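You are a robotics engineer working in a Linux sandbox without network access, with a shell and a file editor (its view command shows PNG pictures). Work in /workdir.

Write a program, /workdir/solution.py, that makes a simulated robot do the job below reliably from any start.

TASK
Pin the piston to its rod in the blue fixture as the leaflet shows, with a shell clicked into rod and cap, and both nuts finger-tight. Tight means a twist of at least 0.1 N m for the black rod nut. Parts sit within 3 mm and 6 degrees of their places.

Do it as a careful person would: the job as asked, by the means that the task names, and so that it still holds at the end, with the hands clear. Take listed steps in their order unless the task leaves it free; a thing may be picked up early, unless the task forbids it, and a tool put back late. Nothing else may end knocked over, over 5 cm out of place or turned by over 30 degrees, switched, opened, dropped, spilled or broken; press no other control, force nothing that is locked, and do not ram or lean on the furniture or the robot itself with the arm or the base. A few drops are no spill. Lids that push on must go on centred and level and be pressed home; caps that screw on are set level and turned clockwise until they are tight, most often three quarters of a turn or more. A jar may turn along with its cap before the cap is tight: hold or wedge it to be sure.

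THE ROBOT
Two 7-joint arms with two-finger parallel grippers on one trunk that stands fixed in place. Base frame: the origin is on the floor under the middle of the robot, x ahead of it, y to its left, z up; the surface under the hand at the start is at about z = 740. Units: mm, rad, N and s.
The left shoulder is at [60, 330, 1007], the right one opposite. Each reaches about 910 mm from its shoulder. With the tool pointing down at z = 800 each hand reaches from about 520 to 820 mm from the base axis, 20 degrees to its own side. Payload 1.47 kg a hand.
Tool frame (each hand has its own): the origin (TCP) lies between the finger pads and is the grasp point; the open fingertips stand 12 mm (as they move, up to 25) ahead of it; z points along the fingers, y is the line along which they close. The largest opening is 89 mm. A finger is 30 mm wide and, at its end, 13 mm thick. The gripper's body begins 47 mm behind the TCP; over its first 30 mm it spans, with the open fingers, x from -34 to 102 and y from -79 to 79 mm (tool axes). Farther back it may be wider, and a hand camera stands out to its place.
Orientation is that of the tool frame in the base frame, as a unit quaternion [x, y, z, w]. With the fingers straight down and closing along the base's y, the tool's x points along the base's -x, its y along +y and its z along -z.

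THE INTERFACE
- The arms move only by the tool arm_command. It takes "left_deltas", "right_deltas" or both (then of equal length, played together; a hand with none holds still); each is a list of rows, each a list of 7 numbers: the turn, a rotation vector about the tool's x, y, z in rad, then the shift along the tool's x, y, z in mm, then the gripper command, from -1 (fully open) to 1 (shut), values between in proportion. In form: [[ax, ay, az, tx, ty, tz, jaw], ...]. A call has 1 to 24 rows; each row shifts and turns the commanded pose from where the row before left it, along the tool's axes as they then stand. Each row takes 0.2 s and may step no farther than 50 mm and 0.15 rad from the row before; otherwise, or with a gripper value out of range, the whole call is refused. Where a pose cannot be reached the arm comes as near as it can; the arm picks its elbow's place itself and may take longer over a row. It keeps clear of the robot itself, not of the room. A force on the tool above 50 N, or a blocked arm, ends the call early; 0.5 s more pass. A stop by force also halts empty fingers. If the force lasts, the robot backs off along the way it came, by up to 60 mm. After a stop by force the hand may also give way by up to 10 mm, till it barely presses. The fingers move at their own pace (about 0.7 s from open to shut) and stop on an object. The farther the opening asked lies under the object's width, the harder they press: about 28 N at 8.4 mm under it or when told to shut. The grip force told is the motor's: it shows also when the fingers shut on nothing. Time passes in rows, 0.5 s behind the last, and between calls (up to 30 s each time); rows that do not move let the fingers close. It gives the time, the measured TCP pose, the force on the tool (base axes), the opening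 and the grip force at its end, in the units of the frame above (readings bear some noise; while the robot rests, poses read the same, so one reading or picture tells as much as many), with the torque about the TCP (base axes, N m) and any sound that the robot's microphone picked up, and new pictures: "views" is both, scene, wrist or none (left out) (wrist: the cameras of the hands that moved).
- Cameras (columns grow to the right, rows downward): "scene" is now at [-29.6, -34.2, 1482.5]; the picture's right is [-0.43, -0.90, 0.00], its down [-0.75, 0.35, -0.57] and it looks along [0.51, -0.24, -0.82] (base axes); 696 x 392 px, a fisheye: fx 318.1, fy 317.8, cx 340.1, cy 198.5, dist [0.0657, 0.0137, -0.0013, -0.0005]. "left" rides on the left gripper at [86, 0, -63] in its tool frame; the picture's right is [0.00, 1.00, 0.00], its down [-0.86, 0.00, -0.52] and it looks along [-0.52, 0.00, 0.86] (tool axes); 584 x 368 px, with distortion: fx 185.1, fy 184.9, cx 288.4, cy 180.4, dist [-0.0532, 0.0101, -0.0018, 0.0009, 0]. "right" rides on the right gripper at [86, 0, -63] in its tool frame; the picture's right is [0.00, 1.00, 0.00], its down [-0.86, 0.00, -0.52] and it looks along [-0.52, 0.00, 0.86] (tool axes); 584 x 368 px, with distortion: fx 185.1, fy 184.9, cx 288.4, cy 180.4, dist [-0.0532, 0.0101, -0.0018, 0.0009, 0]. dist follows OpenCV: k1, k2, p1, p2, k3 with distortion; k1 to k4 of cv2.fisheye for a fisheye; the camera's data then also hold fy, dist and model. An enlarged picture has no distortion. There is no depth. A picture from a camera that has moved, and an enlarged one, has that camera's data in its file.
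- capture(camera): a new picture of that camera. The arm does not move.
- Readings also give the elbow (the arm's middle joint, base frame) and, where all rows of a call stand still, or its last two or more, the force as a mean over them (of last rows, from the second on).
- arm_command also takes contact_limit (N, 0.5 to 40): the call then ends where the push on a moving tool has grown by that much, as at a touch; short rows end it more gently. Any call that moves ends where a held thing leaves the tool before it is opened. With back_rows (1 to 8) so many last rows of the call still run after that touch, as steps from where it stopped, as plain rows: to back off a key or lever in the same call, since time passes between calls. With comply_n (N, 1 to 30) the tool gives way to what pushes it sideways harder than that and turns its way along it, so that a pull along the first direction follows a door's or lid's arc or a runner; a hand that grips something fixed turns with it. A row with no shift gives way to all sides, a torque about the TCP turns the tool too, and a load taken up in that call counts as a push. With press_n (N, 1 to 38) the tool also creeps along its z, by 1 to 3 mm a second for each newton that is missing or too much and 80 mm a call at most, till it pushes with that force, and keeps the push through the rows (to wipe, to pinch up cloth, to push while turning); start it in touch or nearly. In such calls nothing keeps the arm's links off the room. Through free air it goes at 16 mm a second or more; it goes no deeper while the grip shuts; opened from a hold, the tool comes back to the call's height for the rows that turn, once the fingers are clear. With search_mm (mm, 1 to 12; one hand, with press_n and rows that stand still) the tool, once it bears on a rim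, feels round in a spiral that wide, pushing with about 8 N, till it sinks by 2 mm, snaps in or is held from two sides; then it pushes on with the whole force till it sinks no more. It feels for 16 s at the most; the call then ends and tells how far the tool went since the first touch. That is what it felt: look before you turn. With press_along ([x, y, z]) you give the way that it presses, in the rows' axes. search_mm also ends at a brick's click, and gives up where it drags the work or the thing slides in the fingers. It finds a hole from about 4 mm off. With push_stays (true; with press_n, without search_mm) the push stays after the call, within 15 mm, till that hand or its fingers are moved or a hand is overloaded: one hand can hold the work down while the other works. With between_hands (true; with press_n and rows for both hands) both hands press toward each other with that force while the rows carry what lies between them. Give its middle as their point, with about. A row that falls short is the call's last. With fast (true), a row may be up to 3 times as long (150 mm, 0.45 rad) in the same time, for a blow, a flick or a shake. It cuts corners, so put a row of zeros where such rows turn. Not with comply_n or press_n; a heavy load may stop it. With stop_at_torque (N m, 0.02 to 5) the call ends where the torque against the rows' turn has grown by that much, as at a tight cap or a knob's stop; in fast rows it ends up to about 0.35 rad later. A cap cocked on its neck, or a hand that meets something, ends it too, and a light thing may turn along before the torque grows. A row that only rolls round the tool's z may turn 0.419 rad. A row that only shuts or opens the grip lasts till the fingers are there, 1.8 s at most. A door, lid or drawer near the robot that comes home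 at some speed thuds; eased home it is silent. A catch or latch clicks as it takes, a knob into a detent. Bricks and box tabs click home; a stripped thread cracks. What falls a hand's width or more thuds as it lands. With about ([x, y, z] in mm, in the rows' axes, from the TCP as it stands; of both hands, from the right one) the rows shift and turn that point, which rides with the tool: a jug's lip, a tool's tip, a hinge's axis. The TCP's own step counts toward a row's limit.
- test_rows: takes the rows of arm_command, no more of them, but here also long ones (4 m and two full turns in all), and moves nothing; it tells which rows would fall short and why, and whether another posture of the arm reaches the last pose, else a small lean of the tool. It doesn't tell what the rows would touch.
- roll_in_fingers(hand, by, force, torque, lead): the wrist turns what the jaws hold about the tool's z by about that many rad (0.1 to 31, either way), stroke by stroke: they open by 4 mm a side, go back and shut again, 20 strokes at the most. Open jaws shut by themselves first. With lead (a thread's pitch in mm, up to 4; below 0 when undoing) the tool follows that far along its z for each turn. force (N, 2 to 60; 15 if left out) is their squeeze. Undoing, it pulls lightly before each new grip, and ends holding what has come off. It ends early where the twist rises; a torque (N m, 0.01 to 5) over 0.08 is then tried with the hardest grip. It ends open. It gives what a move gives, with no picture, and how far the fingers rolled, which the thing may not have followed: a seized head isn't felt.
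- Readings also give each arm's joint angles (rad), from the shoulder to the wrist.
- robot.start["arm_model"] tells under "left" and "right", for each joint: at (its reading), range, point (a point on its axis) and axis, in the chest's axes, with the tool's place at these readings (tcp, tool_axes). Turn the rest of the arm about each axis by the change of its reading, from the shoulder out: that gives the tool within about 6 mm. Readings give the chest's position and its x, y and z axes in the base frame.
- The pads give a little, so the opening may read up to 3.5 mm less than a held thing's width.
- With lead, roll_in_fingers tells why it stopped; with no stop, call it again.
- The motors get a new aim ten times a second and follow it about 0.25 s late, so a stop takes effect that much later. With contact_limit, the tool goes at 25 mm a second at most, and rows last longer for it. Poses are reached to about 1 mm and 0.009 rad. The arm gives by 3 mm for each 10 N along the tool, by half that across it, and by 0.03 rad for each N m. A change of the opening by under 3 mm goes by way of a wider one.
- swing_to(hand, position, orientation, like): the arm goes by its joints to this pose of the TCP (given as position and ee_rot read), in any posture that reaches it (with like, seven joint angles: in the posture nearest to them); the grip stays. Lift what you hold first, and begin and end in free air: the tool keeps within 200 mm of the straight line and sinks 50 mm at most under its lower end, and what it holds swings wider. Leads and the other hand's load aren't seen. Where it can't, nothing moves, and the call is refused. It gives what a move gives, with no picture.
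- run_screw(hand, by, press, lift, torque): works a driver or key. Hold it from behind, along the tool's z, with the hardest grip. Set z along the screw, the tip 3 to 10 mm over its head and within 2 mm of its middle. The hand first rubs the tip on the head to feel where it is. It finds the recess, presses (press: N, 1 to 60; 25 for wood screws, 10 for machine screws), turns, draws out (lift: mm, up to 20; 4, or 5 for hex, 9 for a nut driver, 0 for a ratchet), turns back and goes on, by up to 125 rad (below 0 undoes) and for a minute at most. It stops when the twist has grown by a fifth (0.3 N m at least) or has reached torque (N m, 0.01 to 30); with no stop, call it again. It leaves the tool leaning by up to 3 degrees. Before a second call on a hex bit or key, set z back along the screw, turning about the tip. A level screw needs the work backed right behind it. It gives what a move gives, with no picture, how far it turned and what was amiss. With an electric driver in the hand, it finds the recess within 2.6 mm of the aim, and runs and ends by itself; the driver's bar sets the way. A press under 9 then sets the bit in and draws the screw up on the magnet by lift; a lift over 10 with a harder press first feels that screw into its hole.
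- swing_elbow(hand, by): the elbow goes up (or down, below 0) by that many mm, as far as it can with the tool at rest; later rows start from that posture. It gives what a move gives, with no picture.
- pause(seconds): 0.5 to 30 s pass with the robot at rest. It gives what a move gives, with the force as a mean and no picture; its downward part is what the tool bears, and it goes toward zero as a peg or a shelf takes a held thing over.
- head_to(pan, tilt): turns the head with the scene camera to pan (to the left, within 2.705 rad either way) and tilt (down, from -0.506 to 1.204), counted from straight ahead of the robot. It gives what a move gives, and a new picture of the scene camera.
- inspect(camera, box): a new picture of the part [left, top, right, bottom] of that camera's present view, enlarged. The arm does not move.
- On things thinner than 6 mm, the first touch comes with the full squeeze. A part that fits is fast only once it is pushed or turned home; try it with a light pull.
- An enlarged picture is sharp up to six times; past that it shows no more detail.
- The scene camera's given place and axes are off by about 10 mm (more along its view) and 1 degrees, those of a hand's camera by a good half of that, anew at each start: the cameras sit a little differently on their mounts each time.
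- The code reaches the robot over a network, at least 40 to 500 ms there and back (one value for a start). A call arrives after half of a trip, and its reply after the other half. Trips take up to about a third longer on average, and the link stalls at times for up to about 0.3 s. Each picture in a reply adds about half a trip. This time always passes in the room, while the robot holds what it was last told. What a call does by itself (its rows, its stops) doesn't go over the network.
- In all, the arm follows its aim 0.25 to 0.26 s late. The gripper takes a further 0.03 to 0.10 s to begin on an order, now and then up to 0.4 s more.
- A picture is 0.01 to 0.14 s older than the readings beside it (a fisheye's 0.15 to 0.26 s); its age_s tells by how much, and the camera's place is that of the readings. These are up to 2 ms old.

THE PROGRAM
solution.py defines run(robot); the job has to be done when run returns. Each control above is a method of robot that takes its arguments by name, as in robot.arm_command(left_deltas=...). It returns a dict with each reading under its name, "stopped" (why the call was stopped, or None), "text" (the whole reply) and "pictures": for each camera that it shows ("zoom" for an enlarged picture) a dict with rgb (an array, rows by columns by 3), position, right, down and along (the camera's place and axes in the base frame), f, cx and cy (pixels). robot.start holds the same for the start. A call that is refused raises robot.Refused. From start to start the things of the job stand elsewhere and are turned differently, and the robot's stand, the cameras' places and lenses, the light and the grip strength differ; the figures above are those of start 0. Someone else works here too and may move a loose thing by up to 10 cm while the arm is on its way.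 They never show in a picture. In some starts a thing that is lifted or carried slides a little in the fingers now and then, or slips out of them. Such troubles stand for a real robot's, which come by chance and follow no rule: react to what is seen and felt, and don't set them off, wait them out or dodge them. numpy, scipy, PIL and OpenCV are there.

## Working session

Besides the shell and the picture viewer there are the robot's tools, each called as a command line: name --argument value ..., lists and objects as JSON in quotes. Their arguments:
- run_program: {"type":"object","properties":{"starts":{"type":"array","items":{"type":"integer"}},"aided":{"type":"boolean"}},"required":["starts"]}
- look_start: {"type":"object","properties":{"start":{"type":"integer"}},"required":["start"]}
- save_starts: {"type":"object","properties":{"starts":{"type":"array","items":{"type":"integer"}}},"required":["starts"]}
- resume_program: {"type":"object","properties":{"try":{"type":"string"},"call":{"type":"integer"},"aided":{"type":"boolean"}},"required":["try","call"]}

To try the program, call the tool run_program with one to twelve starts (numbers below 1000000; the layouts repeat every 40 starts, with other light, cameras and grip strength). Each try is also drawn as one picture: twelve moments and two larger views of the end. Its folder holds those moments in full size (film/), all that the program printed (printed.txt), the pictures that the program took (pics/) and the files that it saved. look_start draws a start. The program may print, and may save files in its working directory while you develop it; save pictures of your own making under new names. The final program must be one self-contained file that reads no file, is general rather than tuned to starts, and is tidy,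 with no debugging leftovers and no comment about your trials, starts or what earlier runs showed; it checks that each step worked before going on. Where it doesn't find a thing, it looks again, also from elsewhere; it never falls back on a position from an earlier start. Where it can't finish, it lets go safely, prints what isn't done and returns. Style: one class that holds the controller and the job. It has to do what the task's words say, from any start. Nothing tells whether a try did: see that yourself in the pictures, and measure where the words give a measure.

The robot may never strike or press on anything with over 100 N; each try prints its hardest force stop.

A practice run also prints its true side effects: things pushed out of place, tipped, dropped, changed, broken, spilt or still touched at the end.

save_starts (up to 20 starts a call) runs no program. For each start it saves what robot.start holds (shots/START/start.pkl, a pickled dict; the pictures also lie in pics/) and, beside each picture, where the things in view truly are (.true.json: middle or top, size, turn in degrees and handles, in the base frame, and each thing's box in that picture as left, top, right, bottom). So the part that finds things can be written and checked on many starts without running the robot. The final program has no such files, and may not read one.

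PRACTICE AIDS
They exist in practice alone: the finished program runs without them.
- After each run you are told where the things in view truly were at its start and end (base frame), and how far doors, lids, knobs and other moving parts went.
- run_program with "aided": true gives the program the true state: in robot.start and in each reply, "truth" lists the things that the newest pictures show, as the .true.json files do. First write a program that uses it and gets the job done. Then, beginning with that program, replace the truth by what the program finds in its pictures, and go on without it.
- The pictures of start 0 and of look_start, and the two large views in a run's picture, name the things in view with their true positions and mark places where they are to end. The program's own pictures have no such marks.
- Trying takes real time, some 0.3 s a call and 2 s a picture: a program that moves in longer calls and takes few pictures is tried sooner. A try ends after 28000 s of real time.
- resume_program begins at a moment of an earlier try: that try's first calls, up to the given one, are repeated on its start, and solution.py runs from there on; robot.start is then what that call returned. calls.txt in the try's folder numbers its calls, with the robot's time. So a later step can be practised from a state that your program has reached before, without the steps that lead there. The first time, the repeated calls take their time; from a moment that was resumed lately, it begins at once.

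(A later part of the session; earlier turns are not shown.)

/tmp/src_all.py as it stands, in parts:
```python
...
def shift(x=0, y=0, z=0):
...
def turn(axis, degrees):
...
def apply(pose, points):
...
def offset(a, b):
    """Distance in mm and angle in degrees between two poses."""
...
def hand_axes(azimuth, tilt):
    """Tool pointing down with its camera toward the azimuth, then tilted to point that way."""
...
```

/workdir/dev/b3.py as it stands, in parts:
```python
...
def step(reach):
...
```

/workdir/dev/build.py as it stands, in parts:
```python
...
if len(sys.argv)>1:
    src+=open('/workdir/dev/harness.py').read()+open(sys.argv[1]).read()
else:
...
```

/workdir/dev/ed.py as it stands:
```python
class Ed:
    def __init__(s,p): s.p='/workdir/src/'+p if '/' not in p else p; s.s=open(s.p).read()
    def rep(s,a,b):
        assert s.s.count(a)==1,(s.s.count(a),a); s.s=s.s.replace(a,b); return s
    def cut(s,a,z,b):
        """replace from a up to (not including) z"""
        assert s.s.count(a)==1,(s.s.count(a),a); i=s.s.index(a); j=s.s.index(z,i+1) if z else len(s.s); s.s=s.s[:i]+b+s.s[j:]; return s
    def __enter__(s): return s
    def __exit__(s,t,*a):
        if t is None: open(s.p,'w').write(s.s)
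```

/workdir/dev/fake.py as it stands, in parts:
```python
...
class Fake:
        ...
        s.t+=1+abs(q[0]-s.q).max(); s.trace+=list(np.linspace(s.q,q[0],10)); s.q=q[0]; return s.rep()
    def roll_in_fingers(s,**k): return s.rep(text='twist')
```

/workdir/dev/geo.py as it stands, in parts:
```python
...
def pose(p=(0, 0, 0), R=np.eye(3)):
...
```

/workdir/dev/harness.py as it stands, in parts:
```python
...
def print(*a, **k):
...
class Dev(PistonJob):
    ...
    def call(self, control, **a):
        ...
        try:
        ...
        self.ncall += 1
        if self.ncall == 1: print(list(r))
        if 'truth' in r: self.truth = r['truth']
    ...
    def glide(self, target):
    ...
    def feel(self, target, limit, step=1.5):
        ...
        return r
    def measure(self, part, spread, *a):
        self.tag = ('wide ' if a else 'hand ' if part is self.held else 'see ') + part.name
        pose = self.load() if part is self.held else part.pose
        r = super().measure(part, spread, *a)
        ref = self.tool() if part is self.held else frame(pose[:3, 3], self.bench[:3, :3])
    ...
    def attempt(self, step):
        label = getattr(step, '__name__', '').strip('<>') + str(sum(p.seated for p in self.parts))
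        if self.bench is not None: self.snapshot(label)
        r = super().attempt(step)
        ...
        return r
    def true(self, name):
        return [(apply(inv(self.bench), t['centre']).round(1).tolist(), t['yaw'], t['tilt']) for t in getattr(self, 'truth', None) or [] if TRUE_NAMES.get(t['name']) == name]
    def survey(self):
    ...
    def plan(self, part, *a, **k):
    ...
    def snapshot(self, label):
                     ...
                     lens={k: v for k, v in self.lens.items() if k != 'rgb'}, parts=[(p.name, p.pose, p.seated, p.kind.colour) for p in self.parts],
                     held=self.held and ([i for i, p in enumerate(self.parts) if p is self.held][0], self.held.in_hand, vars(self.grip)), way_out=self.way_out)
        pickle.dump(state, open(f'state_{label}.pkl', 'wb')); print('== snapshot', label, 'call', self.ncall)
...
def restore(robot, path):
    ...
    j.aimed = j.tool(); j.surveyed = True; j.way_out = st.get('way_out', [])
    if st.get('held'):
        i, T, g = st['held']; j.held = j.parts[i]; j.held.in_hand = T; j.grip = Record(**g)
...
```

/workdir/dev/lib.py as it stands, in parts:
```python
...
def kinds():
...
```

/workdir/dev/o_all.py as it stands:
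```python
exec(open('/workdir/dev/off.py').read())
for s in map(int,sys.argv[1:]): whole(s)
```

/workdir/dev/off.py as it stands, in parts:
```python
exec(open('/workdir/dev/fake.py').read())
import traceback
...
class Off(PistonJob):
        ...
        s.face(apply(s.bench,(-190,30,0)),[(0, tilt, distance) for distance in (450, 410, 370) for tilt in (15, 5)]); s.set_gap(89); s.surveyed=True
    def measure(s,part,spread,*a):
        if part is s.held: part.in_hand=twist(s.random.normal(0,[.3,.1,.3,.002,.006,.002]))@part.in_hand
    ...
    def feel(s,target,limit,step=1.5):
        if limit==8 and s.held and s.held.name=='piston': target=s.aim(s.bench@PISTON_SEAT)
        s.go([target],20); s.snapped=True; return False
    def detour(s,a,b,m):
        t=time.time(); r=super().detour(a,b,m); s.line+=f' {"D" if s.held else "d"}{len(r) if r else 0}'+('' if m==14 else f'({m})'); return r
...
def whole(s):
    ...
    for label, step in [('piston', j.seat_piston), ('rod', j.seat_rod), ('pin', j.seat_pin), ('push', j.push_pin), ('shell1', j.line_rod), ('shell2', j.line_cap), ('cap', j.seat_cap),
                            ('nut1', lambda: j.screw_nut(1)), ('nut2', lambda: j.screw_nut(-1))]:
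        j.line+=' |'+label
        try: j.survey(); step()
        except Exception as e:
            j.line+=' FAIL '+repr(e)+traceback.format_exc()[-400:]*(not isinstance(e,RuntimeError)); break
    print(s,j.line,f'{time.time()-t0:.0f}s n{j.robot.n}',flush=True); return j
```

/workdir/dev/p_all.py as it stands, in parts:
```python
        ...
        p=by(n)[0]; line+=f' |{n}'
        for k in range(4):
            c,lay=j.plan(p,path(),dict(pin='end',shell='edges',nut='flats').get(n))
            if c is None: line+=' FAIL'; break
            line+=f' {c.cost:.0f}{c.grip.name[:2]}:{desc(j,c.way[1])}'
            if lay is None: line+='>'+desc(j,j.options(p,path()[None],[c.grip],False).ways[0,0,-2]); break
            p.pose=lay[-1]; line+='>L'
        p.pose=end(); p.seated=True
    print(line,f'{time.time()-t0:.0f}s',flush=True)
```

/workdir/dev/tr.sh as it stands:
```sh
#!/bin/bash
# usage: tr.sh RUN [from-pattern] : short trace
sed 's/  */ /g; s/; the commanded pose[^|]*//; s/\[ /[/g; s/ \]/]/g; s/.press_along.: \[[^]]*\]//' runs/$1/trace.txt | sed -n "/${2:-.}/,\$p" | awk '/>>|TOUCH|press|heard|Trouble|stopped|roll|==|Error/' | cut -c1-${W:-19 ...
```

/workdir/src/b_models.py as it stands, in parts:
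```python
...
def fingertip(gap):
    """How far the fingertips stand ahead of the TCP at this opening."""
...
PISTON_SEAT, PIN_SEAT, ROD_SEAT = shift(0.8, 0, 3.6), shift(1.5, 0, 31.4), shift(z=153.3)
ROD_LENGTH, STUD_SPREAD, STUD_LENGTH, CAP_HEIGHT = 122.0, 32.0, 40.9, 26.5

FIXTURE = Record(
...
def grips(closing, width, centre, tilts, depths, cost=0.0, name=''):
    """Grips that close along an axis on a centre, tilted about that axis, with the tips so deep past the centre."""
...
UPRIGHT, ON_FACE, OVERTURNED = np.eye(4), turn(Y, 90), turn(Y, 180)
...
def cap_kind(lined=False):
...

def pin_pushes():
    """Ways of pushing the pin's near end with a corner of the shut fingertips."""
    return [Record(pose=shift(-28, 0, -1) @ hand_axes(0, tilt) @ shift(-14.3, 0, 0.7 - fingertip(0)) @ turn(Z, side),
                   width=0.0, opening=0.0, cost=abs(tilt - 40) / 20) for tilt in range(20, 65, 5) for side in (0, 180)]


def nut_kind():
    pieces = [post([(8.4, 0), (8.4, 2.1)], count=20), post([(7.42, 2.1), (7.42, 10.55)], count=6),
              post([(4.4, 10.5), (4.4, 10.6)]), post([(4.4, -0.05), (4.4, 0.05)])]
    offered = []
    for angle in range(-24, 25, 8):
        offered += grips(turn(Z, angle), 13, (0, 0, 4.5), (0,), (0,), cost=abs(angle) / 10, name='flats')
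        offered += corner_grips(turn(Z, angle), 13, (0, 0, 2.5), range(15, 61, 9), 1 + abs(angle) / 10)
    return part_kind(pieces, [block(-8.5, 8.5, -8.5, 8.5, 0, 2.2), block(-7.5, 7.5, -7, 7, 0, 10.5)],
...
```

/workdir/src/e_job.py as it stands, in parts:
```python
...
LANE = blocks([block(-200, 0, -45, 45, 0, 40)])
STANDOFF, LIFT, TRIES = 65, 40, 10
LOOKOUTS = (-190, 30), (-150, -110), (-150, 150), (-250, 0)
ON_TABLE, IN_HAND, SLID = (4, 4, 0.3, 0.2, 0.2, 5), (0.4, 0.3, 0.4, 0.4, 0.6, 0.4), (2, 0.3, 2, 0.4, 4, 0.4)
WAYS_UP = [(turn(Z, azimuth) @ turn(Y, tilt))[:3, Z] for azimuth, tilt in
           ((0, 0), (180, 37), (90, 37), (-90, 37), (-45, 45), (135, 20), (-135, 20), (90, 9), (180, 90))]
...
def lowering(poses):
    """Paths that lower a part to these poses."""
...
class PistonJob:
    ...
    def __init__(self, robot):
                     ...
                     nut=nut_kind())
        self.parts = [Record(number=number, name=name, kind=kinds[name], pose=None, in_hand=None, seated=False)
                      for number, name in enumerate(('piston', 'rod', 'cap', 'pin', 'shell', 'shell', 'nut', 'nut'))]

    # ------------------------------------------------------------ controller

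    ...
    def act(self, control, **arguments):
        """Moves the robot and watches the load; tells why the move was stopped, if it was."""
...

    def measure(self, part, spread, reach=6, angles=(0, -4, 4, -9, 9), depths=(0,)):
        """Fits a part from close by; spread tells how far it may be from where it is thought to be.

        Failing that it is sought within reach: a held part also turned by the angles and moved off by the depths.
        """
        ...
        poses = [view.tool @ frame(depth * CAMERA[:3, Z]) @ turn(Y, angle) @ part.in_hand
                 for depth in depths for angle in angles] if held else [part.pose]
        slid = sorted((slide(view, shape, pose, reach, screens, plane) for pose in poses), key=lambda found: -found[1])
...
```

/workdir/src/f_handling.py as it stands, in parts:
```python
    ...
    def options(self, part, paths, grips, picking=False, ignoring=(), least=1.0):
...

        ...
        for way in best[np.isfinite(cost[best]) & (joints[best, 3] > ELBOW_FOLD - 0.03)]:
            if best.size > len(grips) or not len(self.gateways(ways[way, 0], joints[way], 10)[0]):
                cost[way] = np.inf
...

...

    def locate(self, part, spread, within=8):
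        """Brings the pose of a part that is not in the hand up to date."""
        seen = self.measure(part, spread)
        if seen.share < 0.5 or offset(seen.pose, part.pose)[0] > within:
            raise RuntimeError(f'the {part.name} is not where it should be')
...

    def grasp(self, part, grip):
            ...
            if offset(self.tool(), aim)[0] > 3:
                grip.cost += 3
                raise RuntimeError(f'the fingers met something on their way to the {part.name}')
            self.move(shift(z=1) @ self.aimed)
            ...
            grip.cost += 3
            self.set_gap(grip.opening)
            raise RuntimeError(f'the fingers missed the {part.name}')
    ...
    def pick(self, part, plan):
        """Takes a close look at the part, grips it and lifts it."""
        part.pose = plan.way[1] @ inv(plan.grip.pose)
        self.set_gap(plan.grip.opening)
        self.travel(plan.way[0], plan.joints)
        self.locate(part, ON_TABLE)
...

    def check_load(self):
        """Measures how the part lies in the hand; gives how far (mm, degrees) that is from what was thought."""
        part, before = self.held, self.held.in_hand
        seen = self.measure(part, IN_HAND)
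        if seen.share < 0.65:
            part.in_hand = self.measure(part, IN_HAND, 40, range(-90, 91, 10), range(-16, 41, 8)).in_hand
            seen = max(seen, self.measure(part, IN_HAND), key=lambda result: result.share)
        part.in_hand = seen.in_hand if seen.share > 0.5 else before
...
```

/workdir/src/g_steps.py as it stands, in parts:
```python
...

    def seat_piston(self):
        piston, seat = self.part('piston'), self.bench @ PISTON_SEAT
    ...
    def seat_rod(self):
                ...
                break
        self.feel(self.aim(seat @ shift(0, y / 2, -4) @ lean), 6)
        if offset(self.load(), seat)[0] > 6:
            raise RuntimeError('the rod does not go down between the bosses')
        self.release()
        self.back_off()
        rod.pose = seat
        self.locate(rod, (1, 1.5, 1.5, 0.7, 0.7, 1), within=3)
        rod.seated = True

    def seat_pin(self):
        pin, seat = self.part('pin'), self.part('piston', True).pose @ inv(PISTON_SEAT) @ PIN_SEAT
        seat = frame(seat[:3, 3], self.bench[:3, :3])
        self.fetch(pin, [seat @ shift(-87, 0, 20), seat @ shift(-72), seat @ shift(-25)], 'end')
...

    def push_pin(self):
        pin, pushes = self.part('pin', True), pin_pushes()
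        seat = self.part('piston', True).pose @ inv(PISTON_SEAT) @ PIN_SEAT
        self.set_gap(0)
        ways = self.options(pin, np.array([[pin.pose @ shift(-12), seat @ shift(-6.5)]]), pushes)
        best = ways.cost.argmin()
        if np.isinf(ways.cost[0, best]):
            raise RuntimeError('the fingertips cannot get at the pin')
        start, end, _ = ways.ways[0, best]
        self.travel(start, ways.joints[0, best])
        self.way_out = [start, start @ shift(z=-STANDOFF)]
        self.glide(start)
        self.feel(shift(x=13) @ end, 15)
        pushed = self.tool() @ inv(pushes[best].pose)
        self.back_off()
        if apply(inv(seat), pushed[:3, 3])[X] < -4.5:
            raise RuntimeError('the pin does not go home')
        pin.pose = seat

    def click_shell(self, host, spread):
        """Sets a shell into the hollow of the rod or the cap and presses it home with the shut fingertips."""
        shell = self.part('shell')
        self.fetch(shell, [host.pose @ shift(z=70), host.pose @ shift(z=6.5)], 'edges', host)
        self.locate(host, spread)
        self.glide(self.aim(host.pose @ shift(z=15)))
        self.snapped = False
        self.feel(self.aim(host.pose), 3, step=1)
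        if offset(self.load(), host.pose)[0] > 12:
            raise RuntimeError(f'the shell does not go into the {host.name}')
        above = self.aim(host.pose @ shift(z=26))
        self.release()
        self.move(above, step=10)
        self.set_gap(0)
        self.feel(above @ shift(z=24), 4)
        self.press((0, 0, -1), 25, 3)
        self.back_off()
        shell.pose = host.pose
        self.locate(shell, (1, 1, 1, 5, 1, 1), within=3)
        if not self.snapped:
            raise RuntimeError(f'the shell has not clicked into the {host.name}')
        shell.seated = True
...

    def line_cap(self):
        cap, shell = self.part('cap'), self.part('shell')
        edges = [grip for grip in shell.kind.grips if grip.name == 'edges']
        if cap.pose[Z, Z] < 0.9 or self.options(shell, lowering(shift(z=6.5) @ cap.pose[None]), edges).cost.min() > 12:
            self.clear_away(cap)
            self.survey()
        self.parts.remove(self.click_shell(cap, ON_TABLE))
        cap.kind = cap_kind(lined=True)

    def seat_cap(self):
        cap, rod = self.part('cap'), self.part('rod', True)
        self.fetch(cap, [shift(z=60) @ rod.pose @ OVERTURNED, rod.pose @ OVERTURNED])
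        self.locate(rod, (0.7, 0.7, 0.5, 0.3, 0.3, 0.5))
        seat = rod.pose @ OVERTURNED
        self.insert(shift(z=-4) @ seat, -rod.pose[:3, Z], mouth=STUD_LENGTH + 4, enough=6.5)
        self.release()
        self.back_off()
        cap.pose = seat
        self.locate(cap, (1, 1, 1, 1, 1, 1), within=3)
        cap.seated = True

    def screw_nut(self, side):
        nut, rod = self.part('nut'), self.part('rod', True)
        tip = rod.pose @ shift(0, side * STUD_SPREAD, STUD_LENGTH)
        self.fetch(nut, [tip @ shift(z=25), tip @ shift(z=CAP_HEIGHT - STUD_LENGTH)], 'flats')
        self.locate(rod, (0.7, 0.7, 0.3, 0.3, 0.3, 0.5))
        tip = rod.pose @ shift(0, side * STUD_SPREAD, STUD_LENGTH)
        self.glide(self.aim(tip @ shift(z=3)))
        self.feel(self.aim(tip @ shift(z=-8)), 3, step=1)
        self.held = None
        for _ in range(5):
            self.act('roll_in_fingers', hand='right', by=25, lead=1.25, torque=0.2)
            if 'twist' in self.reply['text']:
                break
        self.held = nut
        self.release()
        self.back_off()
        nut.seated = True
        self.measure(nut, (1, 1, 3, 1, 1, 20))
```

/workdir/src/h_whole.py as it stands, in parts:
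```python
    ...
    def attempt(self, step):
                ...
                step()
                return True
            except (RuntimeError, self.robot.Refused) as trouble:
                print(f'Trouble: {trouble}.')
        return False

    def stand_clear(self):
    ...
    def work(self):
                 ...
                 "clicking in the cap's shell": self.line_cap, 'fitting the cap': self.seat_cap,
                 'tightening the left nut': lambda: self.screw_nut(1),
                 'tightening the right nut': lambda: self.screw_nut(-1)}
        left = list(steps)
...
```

```bash
cd /workdir; W=420 dev/tr.sh 022_start6 "see rod" | grep -v survey | grep -v felt; grep REFUSED runs/022_start6/trace.txt | cut -c1-300
```

```text
>> see rod share 0.86 n312 change [0.15 -0.18 0.01 0.04 -0.15 0.21] at [-0.31 -0.6 153.28 0.01 -0.12 -0.57] [([-0.3, -0.7, 107.8], -90.0, 0)]
 [349] t580 arm_c n13 {'contact_limit': 2} at [1.44 31.78 224.17] F[-1.7 0.1 0.8] M[0.01 0.03 0.03] gap 12.9 stopped in row 8 : TOUCH
 [350] t584 arm_c n3 {'press_n': 4, , 'search_mm': 4} at [0.94 32.08 217.87] F[0.2 0.3 0.5] M[0. 0.04 0.01] gap 12.9 the right tool went since the first touch: [-0.6, 0.3, -6.2] | stopped in row 3 : it sank and bears again, or is held from two sides
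>> offset 0 0 at [0.46 0.64 -6.07 -0.04 0.09 0.1]
 [353] t588 arm_c n12 {'contact_limit': 2} at [2.33 31.58 224.57] F[-0.4 0.1 -0.1] M[-0.02 0.03 -0.02] gap 12.8 stopped in row 5 : TOUCH
 [354] t593 arm_c n3 {'press_n': 4, , 'search_mm': 4} at [0.84 32.48 218.07] F[0.1 -0.2 -0.5] M[0.04 0.02 0.] gap 12.7 the right tool went since the first touch: [-1.7, 0.8, -6.2] | stopped in row 3 : it sank and bears again, or is held from two sides
>> offset 2.5 0 at [0.41 0.93 -5.87 -0.27 -0.03 -0.13]
 [357] t598 arm_c n13 {'contact_limit': 2} at [-1.97 31.59 224.67] F[-0.2 0.5 -0.2] M[0.02 0.03 -0.01] gap 12.7 stopped in row 5 : TOUCH
 [358] t602 arm_c n3 {'press_n': 4, , 'search_mm': 4} at [-0.36 33.09 218.17] F[0.9 0.9 0.5] M[0.09 -0.06 0.01] gap 12.7 the right tool went since the first touch: [1.5, 1.6, -6.7] | stopped in row 3 : it sank and bears again, or is held from two sides
>> offset -2.5 0 at [-0.73 1.82 -5.77 0.31 -0.14 -0.02]
 [361] t607 arm_c n12 {'contact_limit': 2} at [0.94 33.68 224.37] F[-1.1 -0.7 0.2] M[-0.02 0.01 0.02] gap 12.7 stopped in row 6 : TOUCH
 [362] t611 arm_c n3 {'press_n': 4, , 'search_mm': 4} at [0.94 33.68 217.97] F[0.3 0.3 -0.2] M[-0.01 -0.04 0.02] gap 12.7 the right tool went since the first touch: [-0.2, -0.1, -6.2] | stopped in row 3 : it sank and bears again, or is held from two sides
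>> offset 0 2.5 at [0.51 2.25 -5.97 -0.04 -0.02 -0.02]
 [366] t616 arm_c n13 {'contact_limit': 2} at [1.13 28.78 224.57] F[0.1 -0.5 0.6] M[0. -0.06 0.02] gap 12.7 stopped in row 6 : TOUCH
 [367] t624 arm_c n3 {'press_n': 4, , 'search_mm': 4} at [-0.06 33.19 218.17] F[0. 1.1 -0.2] M[0.06 0.04 0.01] gap 12.7 the right tool went since the first touch: [-1.7, 4.6, -6.7] | stopped in row 3 : it sank and bears again, or is held from two sides
>> offset 0 -2.5 at [-0.49 1.8 -5.77 0.08 -0.02 0.1]
 [370] t629 arm_c n12 {'contact_limit': 2} at [1.93 31.68 225.07] F[-0.1 0.1 0.1] M[-0.01 0.01 0.01] gap 12.7 stopped in row 6 : TOUCH
 [371] t632 arm_c n3 {'press_n': 4, , 'search_mm': 4} at [-0.06 32.59 218.17] F[0.6 -0.2 0.3] M[0. 0.02 -0.03] gap 12.7 the right tool went since the first touch: [-2.2, 1.0, -6.8] | stopped in row 3 : it sank and bears again, or is held from two sides
>> offset 1.2 1.2 at [-0.55 1.26 -5.77 0.19 0.09 0.1]
 [374] t637 arm_c n13 {'contact_limit': 2} at [0.33 31.38 223.67] F[0.6 1. 0.] M[0.03 -0.05 -0.01] gap 12.7 stopped in row 8 : TOUCH
 [375] t640 arm_c n3 {'press_n': 4, , 'search_mm': 4} at [-0.37 31.69 218.07] F[0.5 1. 0.7] M[0.01 0.03 -0.02] gap 12.7 the right tool went since the first touch: [-0.9, 0.2, -5.2] | stopped in row 3 : it sank and bears again, or is held from two sides
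>> offset -1.2 -1.2 at [-0.78 0.24 -5.87 -0.04 -0.02 0.1]
>> hand nut share 1.00 n244 change [0.48 -0.14 -0.31 0.02 0.25 0.07] at [-0.75 32.62 197.93 -0.13 -0.17 -0.55] [([-210.6, -90.1, 5.8], 125.0, 0), ([-1.2, 32.3, 203.8], 30.0, 1)]
>> see rod share 0.88 n289 change [-0.08 -0.36 0. 0.03 0.02 -0.15] at [-0.39 -0.97 153.29 0.04 -0.1 -0.72] [([-0.3, -1.7, 107.8], -90.0, 0)]
 [380] t647 arm_c n13 {'contact_limit': 2} at [1.54 30.58 224.88] F[-0.5 0.4 0.1] M[0.02 0.03 -0.01] gap 12.7 stopped in row 6 : TOUCH
 [381] t651 arm_c n15 {'press_n': 4, , 'comply_n': 1} at [-0.06 31.19 218.28] F[-0.7 0.2 4.9] M[0.04 0.07 -0.01] gap 12.7 
>> offset 0 0 at [-0.47 -0.26 -5.67 -0.04 -0.03 0.1]
 [385] t656 arm_c n12 {'contact_limit': 2} at [3.64 31.38 224.98] F[0. 0.1 1.1] M[-0.02 0. -0.04] gap 12.7 stopped in row 4 : TOUCH
 [386] t660 arm_c n15 {'press_n': 4, , 'comply_n': 1} at [4.14 31.57 224.98] F[-0.3 -0.2 4.2] M[0.01 0.02 0.] gap 12.7 
>> offset 2.5 0 at [3.75 0.11 1.02 -0.15 -0.03 0.1]
 [390] t667 arm_c n13 {'contact_limit': 2} at [-0.16 31.29 218.28] F[-1.4 -0.8 0.4] M[-0.02 0.01 0.01] gap 12.7 stopped in row 13 : TOUCH
 [391] t671 arm_c n15 {'press_n': 4, , 'comply_n': 1} at [-0.26 31.29 218.18] F[0. -0.9 5.3] M[-0.01 0. 0.01] gap 12.7 
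>> offset -2.5 0 at [-0.55 0.02 -5.77 0.31 -0.26 -0.02]
 [395] t676 arm_c n13 {'contact_limit': 2} at [-0.35 34.19 224.78] F[0.6 0.4 1.1] M[0.01 0.03 0.02] gap 12.7 stopped in row 7 : TOUCH
 [396] t680 arm_c n15 {'press_n': 4, , 'comply_n': 1} at [-0.95 32.49 223.28] F[1. -0.7 3.7] M[-0.02 -0.04 -0.03] gap 12.7 
>> offset 0 2.5 at [-1.3 0.92 -0.67 -0.27 -0.14 -0.02]
 [400] t686 arm_c n12 {'contact_limit': 2} at [1.83 28.78 224.98] F[-0.2 0.6 0.2] M[0. -0.01 0.02] gap 12.7 stopped in row 5 : TOUCH
 [401] t690 arm_c n15 {'press_n': 4, , 'comply_n': 1} at [2.33 28.88 224.88] F[-2. -0.6 4.9] M[0. 0.04 -0.02] gap 12.7 
>> offset 0 -2.5 at [1.96 -2.54 0.93 -0.04 -0.03 -0.36]
 [405] t695 arm_c n12 {'contact_limit': 2} at [0.64 31.78 224.08] F[-0.7 -0.8 -0.8] M[-0.01 0.02 -0.04] gap 12.7 stopped in row 7 : TOUCH
 [406] t699 arm_c n15 {'press_n': 4, , 'comply_n': 1} at [-0.26 31.29 218.28] F[-2.3 0.7 4.6] M[-0.01 0.08 -0.04] gap 12.7 
>> offset 1.2 1.2 at [-0.61 0.08 -5.67 0.42 -0.14 0.1]
 [410] t705 arm_c n13 {'contact_limit': 2} at [-1.06 29.49 224.98] F[0.1 -0.5 0.2] M[0. -0.01 0.] gap 12.7 stopped in row 6 : TOUCH
 [411] t709 arm_c n15 {'press_n': 4, , 'comply_n': 1} at [-0.56 29.59 224.88] F[-0.6 0.1 3.9] M[0.02 0.03 -0.01] gap 12.7 
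>> offset -1.2 -1.2 at [-0.88 -1.86 0.93 -0.04 -0.14 0.1]
>> hand nut share 1.00 n244 change [0.05 -0.2 0.13 -0.1 0.17 -0.04] at [-1.64 28.75 195.08 -0.01 -0.44 -0.44] [([-210.6, -90.1, 5.8], 125.0, 0), ([-1.2, 28.3, 201.8], 30.0, 1)]
>> see rod share 0.82 n296 change [-0.39 0.74 0.03 -0.04 0.03 0.2] at [-0.7 0.14 153.32 -0.03 -0.09 -0.38] [([-0.3, -0.7, 107.8], -90.0, 0)]
```

```bash
cd /workdir && for s in 0 3; do echo == $s; W=260 dev/tr.sh 020_start$s "snapshot line_rod" | grep -v -E "survey|plan|hand shell" | head -48; done
```

```text
== 0
== snapshot line_rod3 call 147
>> see shell share 1.00 n271 change [0.21 -0.44 -0.06 0.03 -0.02 0.75] at [-233.71 162.7 21.5 0.03 0.05 -179.63] [([-189.1, 196.5, 10.7], -72.0, 0), ([-234.2, 161.5, 10.7], -90.0, 0)]
>> see rod share 0.74 n209 change [0.31 0.29 0.8 -0.36 -0.15 -0.57] at [0.13 -1.15 153.73 -0.35 0.27 -0.3] [([-0.4, -1.8, 107.7], -90.0, 0)]
 [179] t294 arm_c n15 {'contact_limit': 3} at [-0.57 -1.3 163.52] F[0.1 0.3 0.3] M[0.01 0. -0.01] gap 16.8 stopped in row 12 : TOUCH
>> felt True shell [-0.07 -0.1 159.47 -0.41 0.1 -0.28]
 [183] t301 arm_c n17 {'contact_limit': 4} at [0.83 -2.1 167.22] F[0.3 0.4 0.7] M[0.03 0. 0.] gap 0.0 stopped in row 15 : TOUCH
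 [184] t305 arm_c n15 {'press_n': 25, } at [2.83 -1. 165.02] F[-6.9 3.1 25.5] M[-0.05 0.21 -0.06] gap 0.0 
>> see shell share 0.96 n215 change [-0.23 -0.79 1.55 0.26 -0.42 0.95] at [-0.1 -1.94 155.28 -0.09 -0.14 0.66] [([-189.1, 196.5, 10.7], -72.0, 0), ([-0.4, -2.8, 145.7], 91.0, 0)]
Trouble: the shell has not clicked into the rod.
>> see shell share 1.00 n271 change [0.02 0.09 0.07 0.03 0. 0.04] at [-188.56 198.18 21.63 0.03 -0. 18.25] [([-189.1, 196.5, 10.7], -72.0, 0), ([-0.4, -2.8, 145.7], 91.0, 0)]
>> see rod share 0.75 n206 change [-0.63 -0.02 0.53 -0.06 -0.11 0.13] at [-0.51 -1.17 154.27 -0.41 0.17 -0.16] [([-0.4, -1.8, 107.7], -90.0, 0)]
 [232] t360 arm_c n16 {'contact_limit': 3} at [-1.37 -1.48 168.3] F[-0.2 0.8 0.4] M[-0.01 0. -0.01] gap 16.6 heard: snap | stopped in row 9 : TOUCH
>> felt True shell [-0.96 -0.47 163.88 -0.61 0.06 -0.07]
 [236] t367 arm_c n16 {'contact_limit': 4} at [-0.67 -1.18 174.5] F[-0.2 1.8 0.6] M[0.03 0.03 0.] gap 0.3 stopped in row 9 : TOUCH
 [237] t370 arm_c n15 {'press_n': 25, } at [1.33 -1.88 173.3] F[-8.4 1.8 25.3] M[0.06 0.21 0.04] gap 0.3 
>> see shell share 0.67 n187 change [-2.71 -6.73 1.74 -2.77 0.34 -1.19] at [-3.22 -7.9 156.01 -3.18 0.51 -1.35] [([-3.4, -3.8, 151.7], -90.0, 9), ([-0.4, -2.8, 143.7], 90.0, 0)]
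Trouble: the shell is not where it should be.
Trouble: the shell is not to be seen.
Trouble: the shell is not to be seen.
Trouble: the shell is not to be seen.
== 3
== snapshot line_rod3 call 142
>> see shell share 1.00 n268 change [0.04 0.88 0.06 0.03 -0. 0.91] at [-218.96 166.59 21.62 0. -0.04 161.86] [([-218.9, 166.2, 10.7], -108.0, 0), ([-218.1, 49.2, 10.7], -95.0, 0)]
 [163] t260 swing n0 at [-39.39 0.38 226.35] F[-0.1 -0.4 0.3] M[0.02 0.02 -0.01] gap 0.1 dq 0.01 q [0.04 0.11 -0.02 1.91 -0.01 1.13 -1.54] heard: thud
Trouble: the shell has slipped.
 [164] t261 arm_c n1 at [-39.39 0.48 226.35] F[0.3 0.3 -0.2] M[0.01 0.03 0.] gap 0.1 stopped in row 1 : the held thing left the tool
>> see shell share 0.99 n366 change [-0.48 0.26 -0.07 0.02 -0.03 -0.02] at [-66.46 62.67 21.48 -0.04 -0.03 161.73] [([-65.0, 62.9, 10.7], -108.0, 0), ([-218.1, 49.2, 10.7], -95.0, 0)]
 [186] t300 arm_c n7 {'contact_limit': 5} at [-137.76 -2.18 39.95] F[-0.2 -0.1 0.2] M[0.03 -0.01 0.02] gap 0.0 stopped in row 7 : the held thing left the tool
Trouble: the shell has slipped.
Trouble: no grip was found for the shell.
Trouble: no grip was found for the shell.
Trouble: no grip was found for the shell.
```

```bash
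cd /workdir && for s in 6 20 36; do echo == $s; W=230 dev/tr.sh 020_start$s "snapshot line_rod" | sed '/snapshot seat_cap/,$d' | grep -E "TOUCH|press|heard|Trouble|felt" | head -30; done; grep -c slipped runs/*/trace.txt | grep -v ":0"
```

```text
== 6
 [177] t306 arm_c n16 {'contact_limit': 3} at [-0.65 -0.19 163.4] F[-0.4 1.1 0.7] M[0.02 -0.01 0.] gap 16.8 stopped in row 15 : TOUCH
>> felt True shell [-0.87 -0.5 160.28 -0.15 -0.2 -0.59]
 [181] t314 arm_c n17 {'contact_limit': 4} at [0.45 -0.19 166.5] F[-0.8 1.3 -0.3] M[0.03 0. 0.02] gap 0.0 heard: snap | stopped in row 15 : TOUCH
 [182] t318 arm_c n15 {'press_n': 25, } at [0.75 0.01 165.5] F[-10.8 -0.7 24.8] M[-0.01 0.28 0.02] gap 0.0 
 [210] t357 arm_c n15 {'contact_limit': 3} at [-154.88 208.4 38.44] F[0. 1.3 0.2] M[0. 0.01 0.01] gap 17.2 stopped in row 10 : TOUCH
>> felt True shell [-154.61 208.37 34.94 0.18 0.32 153.2]
 [214] t364 arm_c n17 {'contact_limit': 4} at [-153.18 207. 41.54] F[0.3 2.4 0.2] M[0.04 -0.03 0.02] gap 0.0 heard: snap | stopped in row 15 : TOUCH
 [215] t368 arm_c n15 {'press_n': 25, } at [-152.18 207.09 40.64] F[-9.5 -4.7 24.9] M[0.14 0.11 0.05] gap 0.0 
== 20
 [194] t272 arm_c n15 {'contact_limit': 3} at [0.09 -0.26 163.23] F[-0.4 -0.4 0.6] M[-0.03 0.02 -0.01] gap 16.9 stopped in row 12 : TOUCH
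>> felt True shell [-0.07 -2.32 159.7 0.12 0.18 0.35]
 [198] t279 arm_c n16 {'contact_limit': 4} at [1.19 1.64 168.63] F[-0.2 -1.2 0.6] M[0.01 0.01 0.] gap 0.1 heard: snap | stopped in row 13 : TOUCH
 [199] t282 arm_c n15 {'press_n': 25, } at [3.89 -0.27 165.53] F[-7.5 -4.9 25.4] M[0.03 0.21 0.02] gap 0.1 
 [228] t316 arm_c n15 {'contact_limit': 3} at [-195.21 168.07 38.84] F[0.5 0.6 0.] M[0.04 -0.01 -0.03] gap 16.6 stopped in row 12 : TOUCH
>> felt True shell [-194.91 168.58 34.71 -0.13 0.3 160.72]
 [232] t322 arm_c n17 {'contact_limit': 4} at [-195.6 169.77 42.04] F[0.3 1.1 0.1] M[-0.01 0. 0.] gap 0.0 heard: snap | stopped in row 14 : TOUCH
 [233] t326 arm_c n15 {'press_n': 25, } at [-193.9 169.57 40.24] F[-8.5 -5.4 22.1] M[0.12 0.11 0.06] gap 0.0 
== 36
Trouble: the fingers missed the shell.
 [204] t291 arm_c n16 {'contact_limit': 3} at [-1.02 -0.29 164.25] F[-0.2 0.7 0.7] M[0.03 -0.01 0.] gap 17.0 stopped in row 12 : TOUCH
>> felt True shell [-0.99 0.78 160.21 -0.34 -0.22 0.07]
 [208] t297 arm_c n16 {'contact_limit': 4} at [0.48 -0.09 166.55] F[1.3 2. 1.2] M[0.04 0.02 -0.01] gap 0.0 heard: snap | stopped in row 15 : TOUCH
 [209] t301 arm_c n15 {'press_n': 25, } at [1.58 0.11 165.65] F[-7. 1.8 23.6] M[-0.04 0.24 -0.02] gap 0.0 
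 [237] t331 arm_c n16 {'contact_limit': 3} at [-176.61 219.92 39.55] F[0.5 2.2 0.2] M[0.05 -0.02 0.01] gap 17.3 stopped in row 10 : TOUCH
>> felt True shell [-176.23 220.68 35.86 0.07 0.39 168.74]
 [241] t337 arm_c n16 {'contact_limit': 4} at [-175.21 219.42 42.15] F[-0.6 1. 0.7] M[0.04 -0.04 0.] gap 0.0 heard: snap | stopped in row 13 : TOUCH
 [242] t341 arm_c n15 {'press_n': 25, } at [-174.11 220.02 40.85] F[-8.8 -4.5 25.9] M[0.04 0.17 0.04] gap 0.0 
runs/014_start17/trace.txt:3
runs/015_start17/trace.txt:2
runs/015_start20/trace.txt:2
runs/019_start3/trace.txt:2
runs/020_start3/trace.txt:2
runs/020_start36/trace.txt:1
```

```bash
cd /workdir && cp -r src /tmp/src_before_stage6 && python3 - <<'EOF'
exec(open('/workdir/dev/ed.py').read())
with Ed('b_models.py') as e:
    e.rep("ROD_LENGTH, STUD_SPREAD, STUD_LENGTH, CAP_HEIGHT = 122.0, 32.0, 40.9, 26.5\n",
          "ROD_LENGTH, STUD_SPREAD, STUD_LENGTH, CAP_HEIGHT = 122.0, 32.0, 40.9, 26.5\n"
          "PITCH, THREAD = 1.25, 8.4   # a nut slips onto its stud until it is so far above the cap\n")
    e.cut("def pin_pushes():", "def nut_kind():", '''def pin_pushes():
    """Ways of pushing the pin's near end with a corner of the shut fingertips."""
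    return [Record(pose=shift(-28, 0, -1) @ hand_axes(0, tilt) @ shift(-14.3, 0, 0.7 - fingertip(0)) @ turn(Z, side),
                   width=0.0, opening=0.0, cost=abs(tilt - 40) / 20) for tilt in range(20, 65, 5) for side in (0, 180)]


def shell_presses():
    """Ways of pressing the shut fingertips into the shell's hollow."""
    return [Record(pose=shift(z=-13.3) @ hand_axes(azimuth, 0) @ shift(z=-fingertip(0)), width=0.0, opening=0.0,
                   cost=0.0) for azimuth in (90, -90)]


''')
with Ed('e_job.py') as e:
    e.rep("WAYS_UP = [", "HUNG = (0.8, 1, 0.15, 0.1, 0.3, 0.6)\nWAYS_UP = [")
    e.rep('''        self.parts = [Record(number=number, name=name, kind=kinds[name], pose=None, in_hand=None, seated=False)
                      for number, name in enumerate(('piston', 'rod', 'cap', 'pin', 'shell', 'shell', 'nut', 'nut'))]
''', '''        self.parts = [Record(number=number, name=name, kind=kinds[name], pose=None, in_hand=None, seated=False)
                      for number, name in enumerate(('piston', 'rod', 'cap', 'pin', 'shell', 'shell', 'nut', 'nut'))]
        self.begun = {}                 # shells and nuts that are set in their places, by the names of these
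''')
with Ed('f_handling.py') as e:
    e.rep("            if best.size > len(grips) or not len(self.gateways(ways[way, 0], joints[way], 10)[0]):",
          "            if best.size > len(grips) or max(self.gateways(ways[way, 0], joints[way], 10)[2], default=0) < 60:")
    e.rep('''    def locate(self, part, spread, within=8):
        """Brings the pose of a part that is not in the hand up to date."""
        seen = self.measure(part, spread)
        if seen.share < 0.5 or''', '''    def locate(self, part, spread, within=8, share=0.55):
        """Brings the pose of a part that is not in the hand up to date."""
        seen = self.measure(part, spread)
        if seen.share < share or''')
    e.rep("                grip.cost += 3\n                raise RuntimeError(f'the fingers met", "                raise RuntimeError(f'the fingers met")
    e.rep("            grip.cost += 3\n            self.set_gap(grip.opening)", "            self.set_gap(grip.opening)")
    e.rep('''        part.pose = plan.way[1] @ inv(plan.grip.pose)
        self.set_gap(plan.grip.opening)
''', '''        part.pose, self.grip = plan.way[1] @ inv(plan.grip.pose), plan.grip
        self.set_gap(plan.grip.opening)
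''')
    e.rep('''    def check_load(self):''', '''    def approach(self, part, path, grips):
        """Brings the empty hand to the start of a part's path with the easiest of the grips, and gives that grip."""
        ways = self.options(part, np.array([path]), grips)
        best = ways.cost.argmin()
        if np.isinf(ways.cost[0, best]):
            raise RuntimeError(f'the fingers cannot get at the {part.name}')
        start = ways.ways[0, best, 0]
        self.set_gap(grips[best].opening)
        self.travel(start, ways.joints[0, best])
        self.way_out = [start]
        return inv(path[0]) @ start

    def distrust_grip(self):
        """Makes the grip that was last chosen, and those like it, less likely to be chosen again."""
        for kind in {id(part.kind): part.kind for part in self.parts}.values():
            if any(grip is self.grip for grip in kind.grips):
                for grip in kind.grips:
                    grip.cost += 1.5 * any(offset(grip.pose, like)[1] < 12 for like in kind.symmetry @ self.grip.pose)

    def check_load(self):''')
with Ed('g_steps.py') as e:
    e.cut("        self.feel(self.aim(seat @ shift(0, y / 2, -4) @ lean), 6)", "    def seat_pin", '''        self.feel(self.aim(seat @ shift(0, y / 2, -4) @ lean), 6)
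        if offset(self.load(), seat)[0] > 3:
            self.check_load()
        if offset(self.load(), seat)[0] > 5:
            raise RuntimeError('the rod does not go down between the bosses')
        self.release()
        self.back_off()
        rod.pose = seat
        self.locate(rod, (1, 1.5, 0.5, 0.5, 0.7, 1), within=3)
        rod.seated = True

''')
    e.cut("    def push_pin(self):", "    def line_cap", '''    def push_pin(self):
        pin, seat = self.part('pin', True), self.part('piston', True).pose @ inv(PISTON_SEAT) @ PIN_SEAT
        push = self.approach(pin, [pin.pose @ shift(-12), seat @ shift(-6.5)], pin_pushes())
        self.glide(self.way_out[0])
        self.way_out.append(self.way_out[0] @ shift(z=-STANDOFF))
        self.feel(seat @ shift(6.5) @ push, 15)
        pushed = self.tool() @ inv(push)
        self.back_off()
        if apply(inv(seat), pushed[:3, 3])[X] < -4.5:
            raise RuntimeError('the pin does not go home')
        pin.pose = seat

    def set_shell(self, host, spread):
        shell = self.part('shell')
        self.fetch(shell, [host.pose @ shift(z=70), host.pose @ shift(z=6.5)], 'edges', host)
        self.locate(host, spread)
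        self.glide(self.aim(host.pose @ shift(z=15)))
        self.snapped = False
        self.feel(self.aim(host.pose), 3, step=1)
        if offset(self.load(), host.pose)[0] > 12:
            raise RuntimeError(f'the shell does not go into the {host.name}')
        self.release()
        self.back_off()
        shell.pose, shell.seated, self.begun[host.name] = host.pose @ shift(z=1), True, shell

    def click_shell(self, host, spread):
        """Sets a shell into the hollow of the rod or the cap and presses it home with the shut fingertips."""
        if host.name not in self.begun:
            self.set_shell(host, spread)
        shell = self.begun[host.name]
        self.locate(shell, (1, 1, 1, 5, 1, 1), within=4)
        press = self.approach(shell, lowering(host.pose[None])[0], shell_presses())
        for force in (5, 8, 14, 20, 8, 30):
            self.glide(host.pose @ shift(z=8) @ press)
            self.feel(host.pose @ shift(z=-5 - force / 3) @ press, force)
            self.move(*self.way_out, step=15)
            self.locate(host, spread)
            if self.snapped:
                shell.pose = host.pose
                return shell
        raise RuntimeError(f'the shell has not clicked into the {host.name}')

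    def line_rod(self):
        self.click_shell(self.part('rod', True), HUNG)

''')
    e.cut("    def line_cap", None, '''    def line_cap(self):
        cap = self.part('cap')
        if cap.name not in self.begun:
            shell = self.part('shell')
            edges = [grip for grip in shell.kind.grips if grip.name == 'edges']
            if cap.pose[Z, Z] < 0.9 or self.options(shell, lowering(shift(z=6.5) @ cap.pose[None]), edges).cost.min() > 12:
                self.clear_away(cap)
                self.survey()
        self.parts.remove(self.click_shell(cap, ON_TABLE))
        cap.kind = cap_kind(lined=True)

    def seat_cap(self):
        cap, rod = self.part('cap'), self.part('rod', True)
        self.fetch(cap, [shift(z=60) @ rod.pose @ OVERTURNED, rod.pose @ OVERTURNED])
        self.locate(rod, HUNG)
        seat = rod.pose @ OVERTURNED
        self.insert(shift(z=-4) @ seat, -rod.pose[:3, Z], mouth=STUD_LENGTH + 4, enough=6.5)
        self.release()
        self.back_off()
        cap.pose = seat
        self.locate(cap, (1, 1, 1, 1, 1, 1), within=3)
        cap.seated = True

    def nut_seat(self, stud):
        return self.part('rod', True).pose @ shift(0, STUD_SPREAD if stud == 'left' else -STUD_SPREAD, CAP_HEIGHT)

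    def set_nut(self, stud):
        """Slips a nut over the stud's tip, down to where the thread begins."""
        nut = self.part('nut')
        self.fetch(nut, [self.nut_seat(stud) @ shift(z=LIFT), self.nut_seat(stud)], 'flats')
        self.locate(self.part('rod', True), HUNG)
        start = self.nut_seat(stud) @ shift(z=THREAD)
        self.glide(self.aim(start @ shift(z=10)))
        self.feel(self.aim(start @ shift(z=-4)), 2, step=1)
        if (self.load() - start)[Z, 3] > 2:
            self.press((0, 0, -1), 4, 0.6, search_mm=4)
            if 'it sank' not in self.reply['text']:
                raise RuntimeError(f'the nut does not go onto the {stud} stud')
        self.release()
        self.back_off()
        nut.pose, nut.seated, self.begun[stud] = start, True, nut

    def check_nut(self, stud):
        """Makes sure that the nut is on its stud; gives how high it is seen above the cap."""
        nut = self.begun[stud]
        seen = self.measure(nut, (0.7, 0.7, 2, 0.3, 0.3, 20), angles=(0, 20, 40))
        if seen.share < 0.7:
            nut.pose, nut.seated = None, False
            del self.begun[stud]
            raise RuntimeError(f'the nut is not on the {stud} stud')
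        return (seen.pose - self.nut_seat(stud))[Z, 3]

    def screw_nut(self, stud):
        """Runs a nut down its stud until the twist at the wrist shows that it is tight."""
        if stud not in self.begun:
            self.set_nut(stud)
        nut, seat = self.begun[stud], self.nut_seat(stud)
        grip = self.approach(nut, lowering(nut.pose[None])[0], [grip for grip in nut.kind.grips if grip.name == 'flats'])
        height = self.check_nut(stud)
        if abs(height - (nut.pose - seat)[Z, 3]) < 2.5:
            height = (nut.pose - seat)[Z, 3]
        self.glide(seat @ shift(z=height + 12) @ grip)
        for _ in range(6):
            if self.feel(seat @ shift(z=height) @ grip, 5):
                raise RuntimeError(f'the fingers met something on their way to the {stud} nut')
            self.act('roll_in_fingers', hand='right', by=min(18, (height + 1) * 2 * np.pi / PITCH), lead=PITCH,
                     torque=TIGHT)
            height = max(0.0, height - self.reply['fingers rolled'] * PITCH / (2 * np.pi))
            nut.pose, report = seat @ shift(z=height), self.reply['text']
            if 'stopped' in report:
                break
        self.set_gap(24)
        self.back_off()
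        if self.check_nut(stud) > 2.5 or 'rose to the torque' not in report:
            raise RuntimeError(f'the {stud} nut is not tight')
        nut.pose = seat
''')
with Ed('e_job.py') as e:
    e.rep("STANDOFF, LIFT, TRIES = 65, 40, 10\n", "STANDOFF, LIFT, TRIES = 65, 40, 10\nTIGHT = 0.2     # N m\n")
    e.rep('''                 for depth in depths for angle in angles] if held else [part.pose]''',
          '''                 if held else part.pose @ turn(Z, angle) for depth in depths for angle in angles]''')
    e.rep("def measure(self, part, spread, reach=6, angles=(0, -4, 4, -9, 9), depths=(0,)):", "def measure(self, part, spread, reach=6, angles=(0,), depths=(0,)):")
    e.rep("Failing that it is sought within reach: a held part also turned by the angles and moved off by the depths.",
          "Failing that it is sought within reach and turned by the angles, a held part also moved off by the depths.")
with Ed('f_handling.py') as e:
    e.rep("        seen = self.measure(part, IN_HAND)\n", "        seen = self.measure(part, IN_HAND, angles=(0, -4, 4, -9, 9))\n")
    e.rep("            seen = max(seen, self.measure(part, IN_HAND), key=lambda result: result.share)", "            seen = max(seen, self.measure(part, IN_HAND, angles=(0, -4, 4)), key=lambda result: result.share)")
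with Ed('h_whole.py') as e:
    e.rep('''                 'tightening the left nut': lambda: self.screw_nut(1),
                 'tightening the right nut': lambda: self.screw_nut(-1)}''', '''                 'tightening the left nut': lambda: self.screw_nut('left'),
                 'tightening the right nut': lambda: self.screw_nut('right'),
                 'checking the left nut': lambda: self.screw_nut('left')}''')
    e.rep('''                return True
            except (RuntimeError, self.robot.Refused) as trouble:
                print(f'Trouble: {trouble}.')
''', '''                return True
            except (RuntimeError, self.robot.Refused) as trouble:
                print(f'Trouble: {trouble}.')
                self.distrust_grip()
''')
with Ed('/workdir/dev/harness.py') as e:
    e.rep("    def measure(self, part, spread, *a):", "    def measure(self, part, spread, *a, **k):")
    e.rep("super().measure(part, spread, *a)", "super().measure(part, spread, *a, **k)")
    e.rep("way_out=self.way_out)", "way_out=self.way_out,\n                     begun={k: [i for i, p in enumerate(self.parts) if p is v] for k, v in self.begun.items()})")
    e.rep("    if st.get('held'):", "    j.begun = {k: j.parts[v[0]] for k, v in st.get('begun', {}).items() if v}\n    if st.get('held'):")
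    e.rep("        label = getattr(step, '__name__', '').strip('<>') + str(sum(p.seated for p in self.parts))",
          "        label = getattr(step, '__name__', '').strip('<>') + str(sum(p.seated for p in self.parts))\n        self.label = label")
    e.rep("        if self.ncall == 1: print(list(r))", "        if control == 'roll_in_fingers' and not hasattr(self, 'kk'): self.kk = 1; print(list(r), r['stopped'])")
    e.rep("    def true(self, name):", "    def distrust_grip(self):\n        super().distrust_grip()\n        if self.bench is not None: self.snapshot(f'trouble{self.ncall}')\n    def true(self, name):")
with Ed('/workdir/dev/off.py') as e:
    e.rep("def measure(s,part,spread,*a):", "def measure(s,part,spread,*a,**k):")
    e.rep("j.screw_nut(1)), ('nut2', lambda: j.screw_nut(-1))]", "j.screw_nut('left')), ('nut2', lambda: j.screw_nut('right')), ('nut3', lambda: j.screw_nut('left'))]")
    e.rep("        s.go([target],20); s.snapped=True; return False", "        s.go([target],20); s.snapped=True; return False\n    def press(s,*a,**k): s.reply['text']='it sank'")
with Ed('/workdir/dev/fake.py') as e:
    e.rep("return s.rep(text='twist')", "return s.rep(text='stopped rose to the torque', **{'fingers rolled': 45})")
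EOF
python3 dev/o_all.py 1 6
```

```text
1  |piston 7sk:t60a-99U>t60a0U FAIL RuntimeError('the piston lies badly in the hand') 3s n13
6  |piston 4sk:t50a-45U>t50a0U D1 |rod 10en:t0a-162U>t90a-0D D0 D0 D2 |pin d2 5en:t20a180D>t20a-0D D2 |push |shell1 1ed:t0a65U>t0a90U |shell2 2ed:t0a-58U>t0a63U |cap 14:t10a153D>L 10:t60a-120U>L 4:t0a120U>t90a-0D D2 |nut1 d2 6fl:t0a-25U>t0a0U |nut2 10:t42a-100D>L 5fl:t0a0U>t0a0U |nut3 43s n291
```

```bash
cd /workdir && python3 - <<'EOF'
exec(open('/workdir/dev/ed.py').read())
with Ed('g_steps.py') as e:
    e.rep('''        shell = self.begun[host.name]
        self.locate(shell, (1, 1, 1, 5, 1, 1), within=4)
        press = self.approach(shell, lowering(host.pose[None])[0], shell_presses())
''', '''        shell = self.begun[host.name]
        shell.pose = host.pose @ shift(z=1)
        press = self.approach(shell, lowering(host.pose[None])[0], shell_presses())
        self.confirm(host.name, (1, 1, 1, 5, 1, 1))
''')
    e.rep("        shell.pose, shell.seated, self.begun[host.name] = host.pose @ shift(z=1), True, shell", "        shell.seated, self.begun[host.name] = True, shell")
    e.cut("    def check_nut(self, stud):", "    def screw_nut", '''    def nut_height(self, stud):
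        """How high the nut on this stud is seen above the cap."""
        return (self.confirm(stud, (0.7, 0.7, 2, 0.3, 0.3, 20), (0, 20, 40)) - self.nut_seat(stud))[Z, 3]

''')
    e.s = e.s.replace('self.check_nut(', 'self.nut_height(')
    e.rep("    def seat_piston(self):", '''    def confirm(self, place, spread, angles=(0,)):
        """Gives the pose of the part that was set in a place; if it is not there, it counts as loose again."""
        part = self.begun[place]
        seen = self.measure(part, spread, angles=angles)
        if seen.share < 0.7:
            part.pose, part.seated = None, False
            del self.begun[place]
            raise RuntimeError(f'the {part.name} is not where it was set')
        return seen.pose

    def seat_piston(self):''')
with Ed('/workdir/dev/off.py') as e:
    e.rep('''        try: j.survey(); step()
        except Exception as e:
            j.line+=' FAIL '+repr(e)+traceback.format_exc()[-400:]*(not isinstance(e,RuntimeError)); break
''', '''        for k in range(4):
            try:
                if j.held: j.robot.want=j.grip.width
                j.recover(); j.survey(); step(); break
            except Exception as e:
                j.line+=' TROUBLE '+repr(e)+traceback.format_exc()[-400:]*(not isinstance(e,RuntimeError)); j.distrust_grip()
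        else:
            j.line+=' FAIL'; break
''')
EOF
python3 dev/o_all.py 1
```

```text
1  |piston 7sk:t60a-99U>t60a0U TROUBLE RuntimeError('the piston lies badly in the hand') 5sk:t50a-120D>t50a0D D1 |rod 8en:t15a-166U>t75a0D |pin 6en:t20a180D>t20a-0D D2 |push |shell1 1ed:t0a58U>t0a-90U |shell2 TROUBLE RuntimeError('the cap cannot be gripped as it must be') TROUBLE RuntimeError('the cap cannot be gripped as it must be') TROUBLE RuntimeError('the cap cannot be gripped as it must be') TROUBLE RuntimeError('the cap cannot be gripped as it must be') FAIL 26s n148
```

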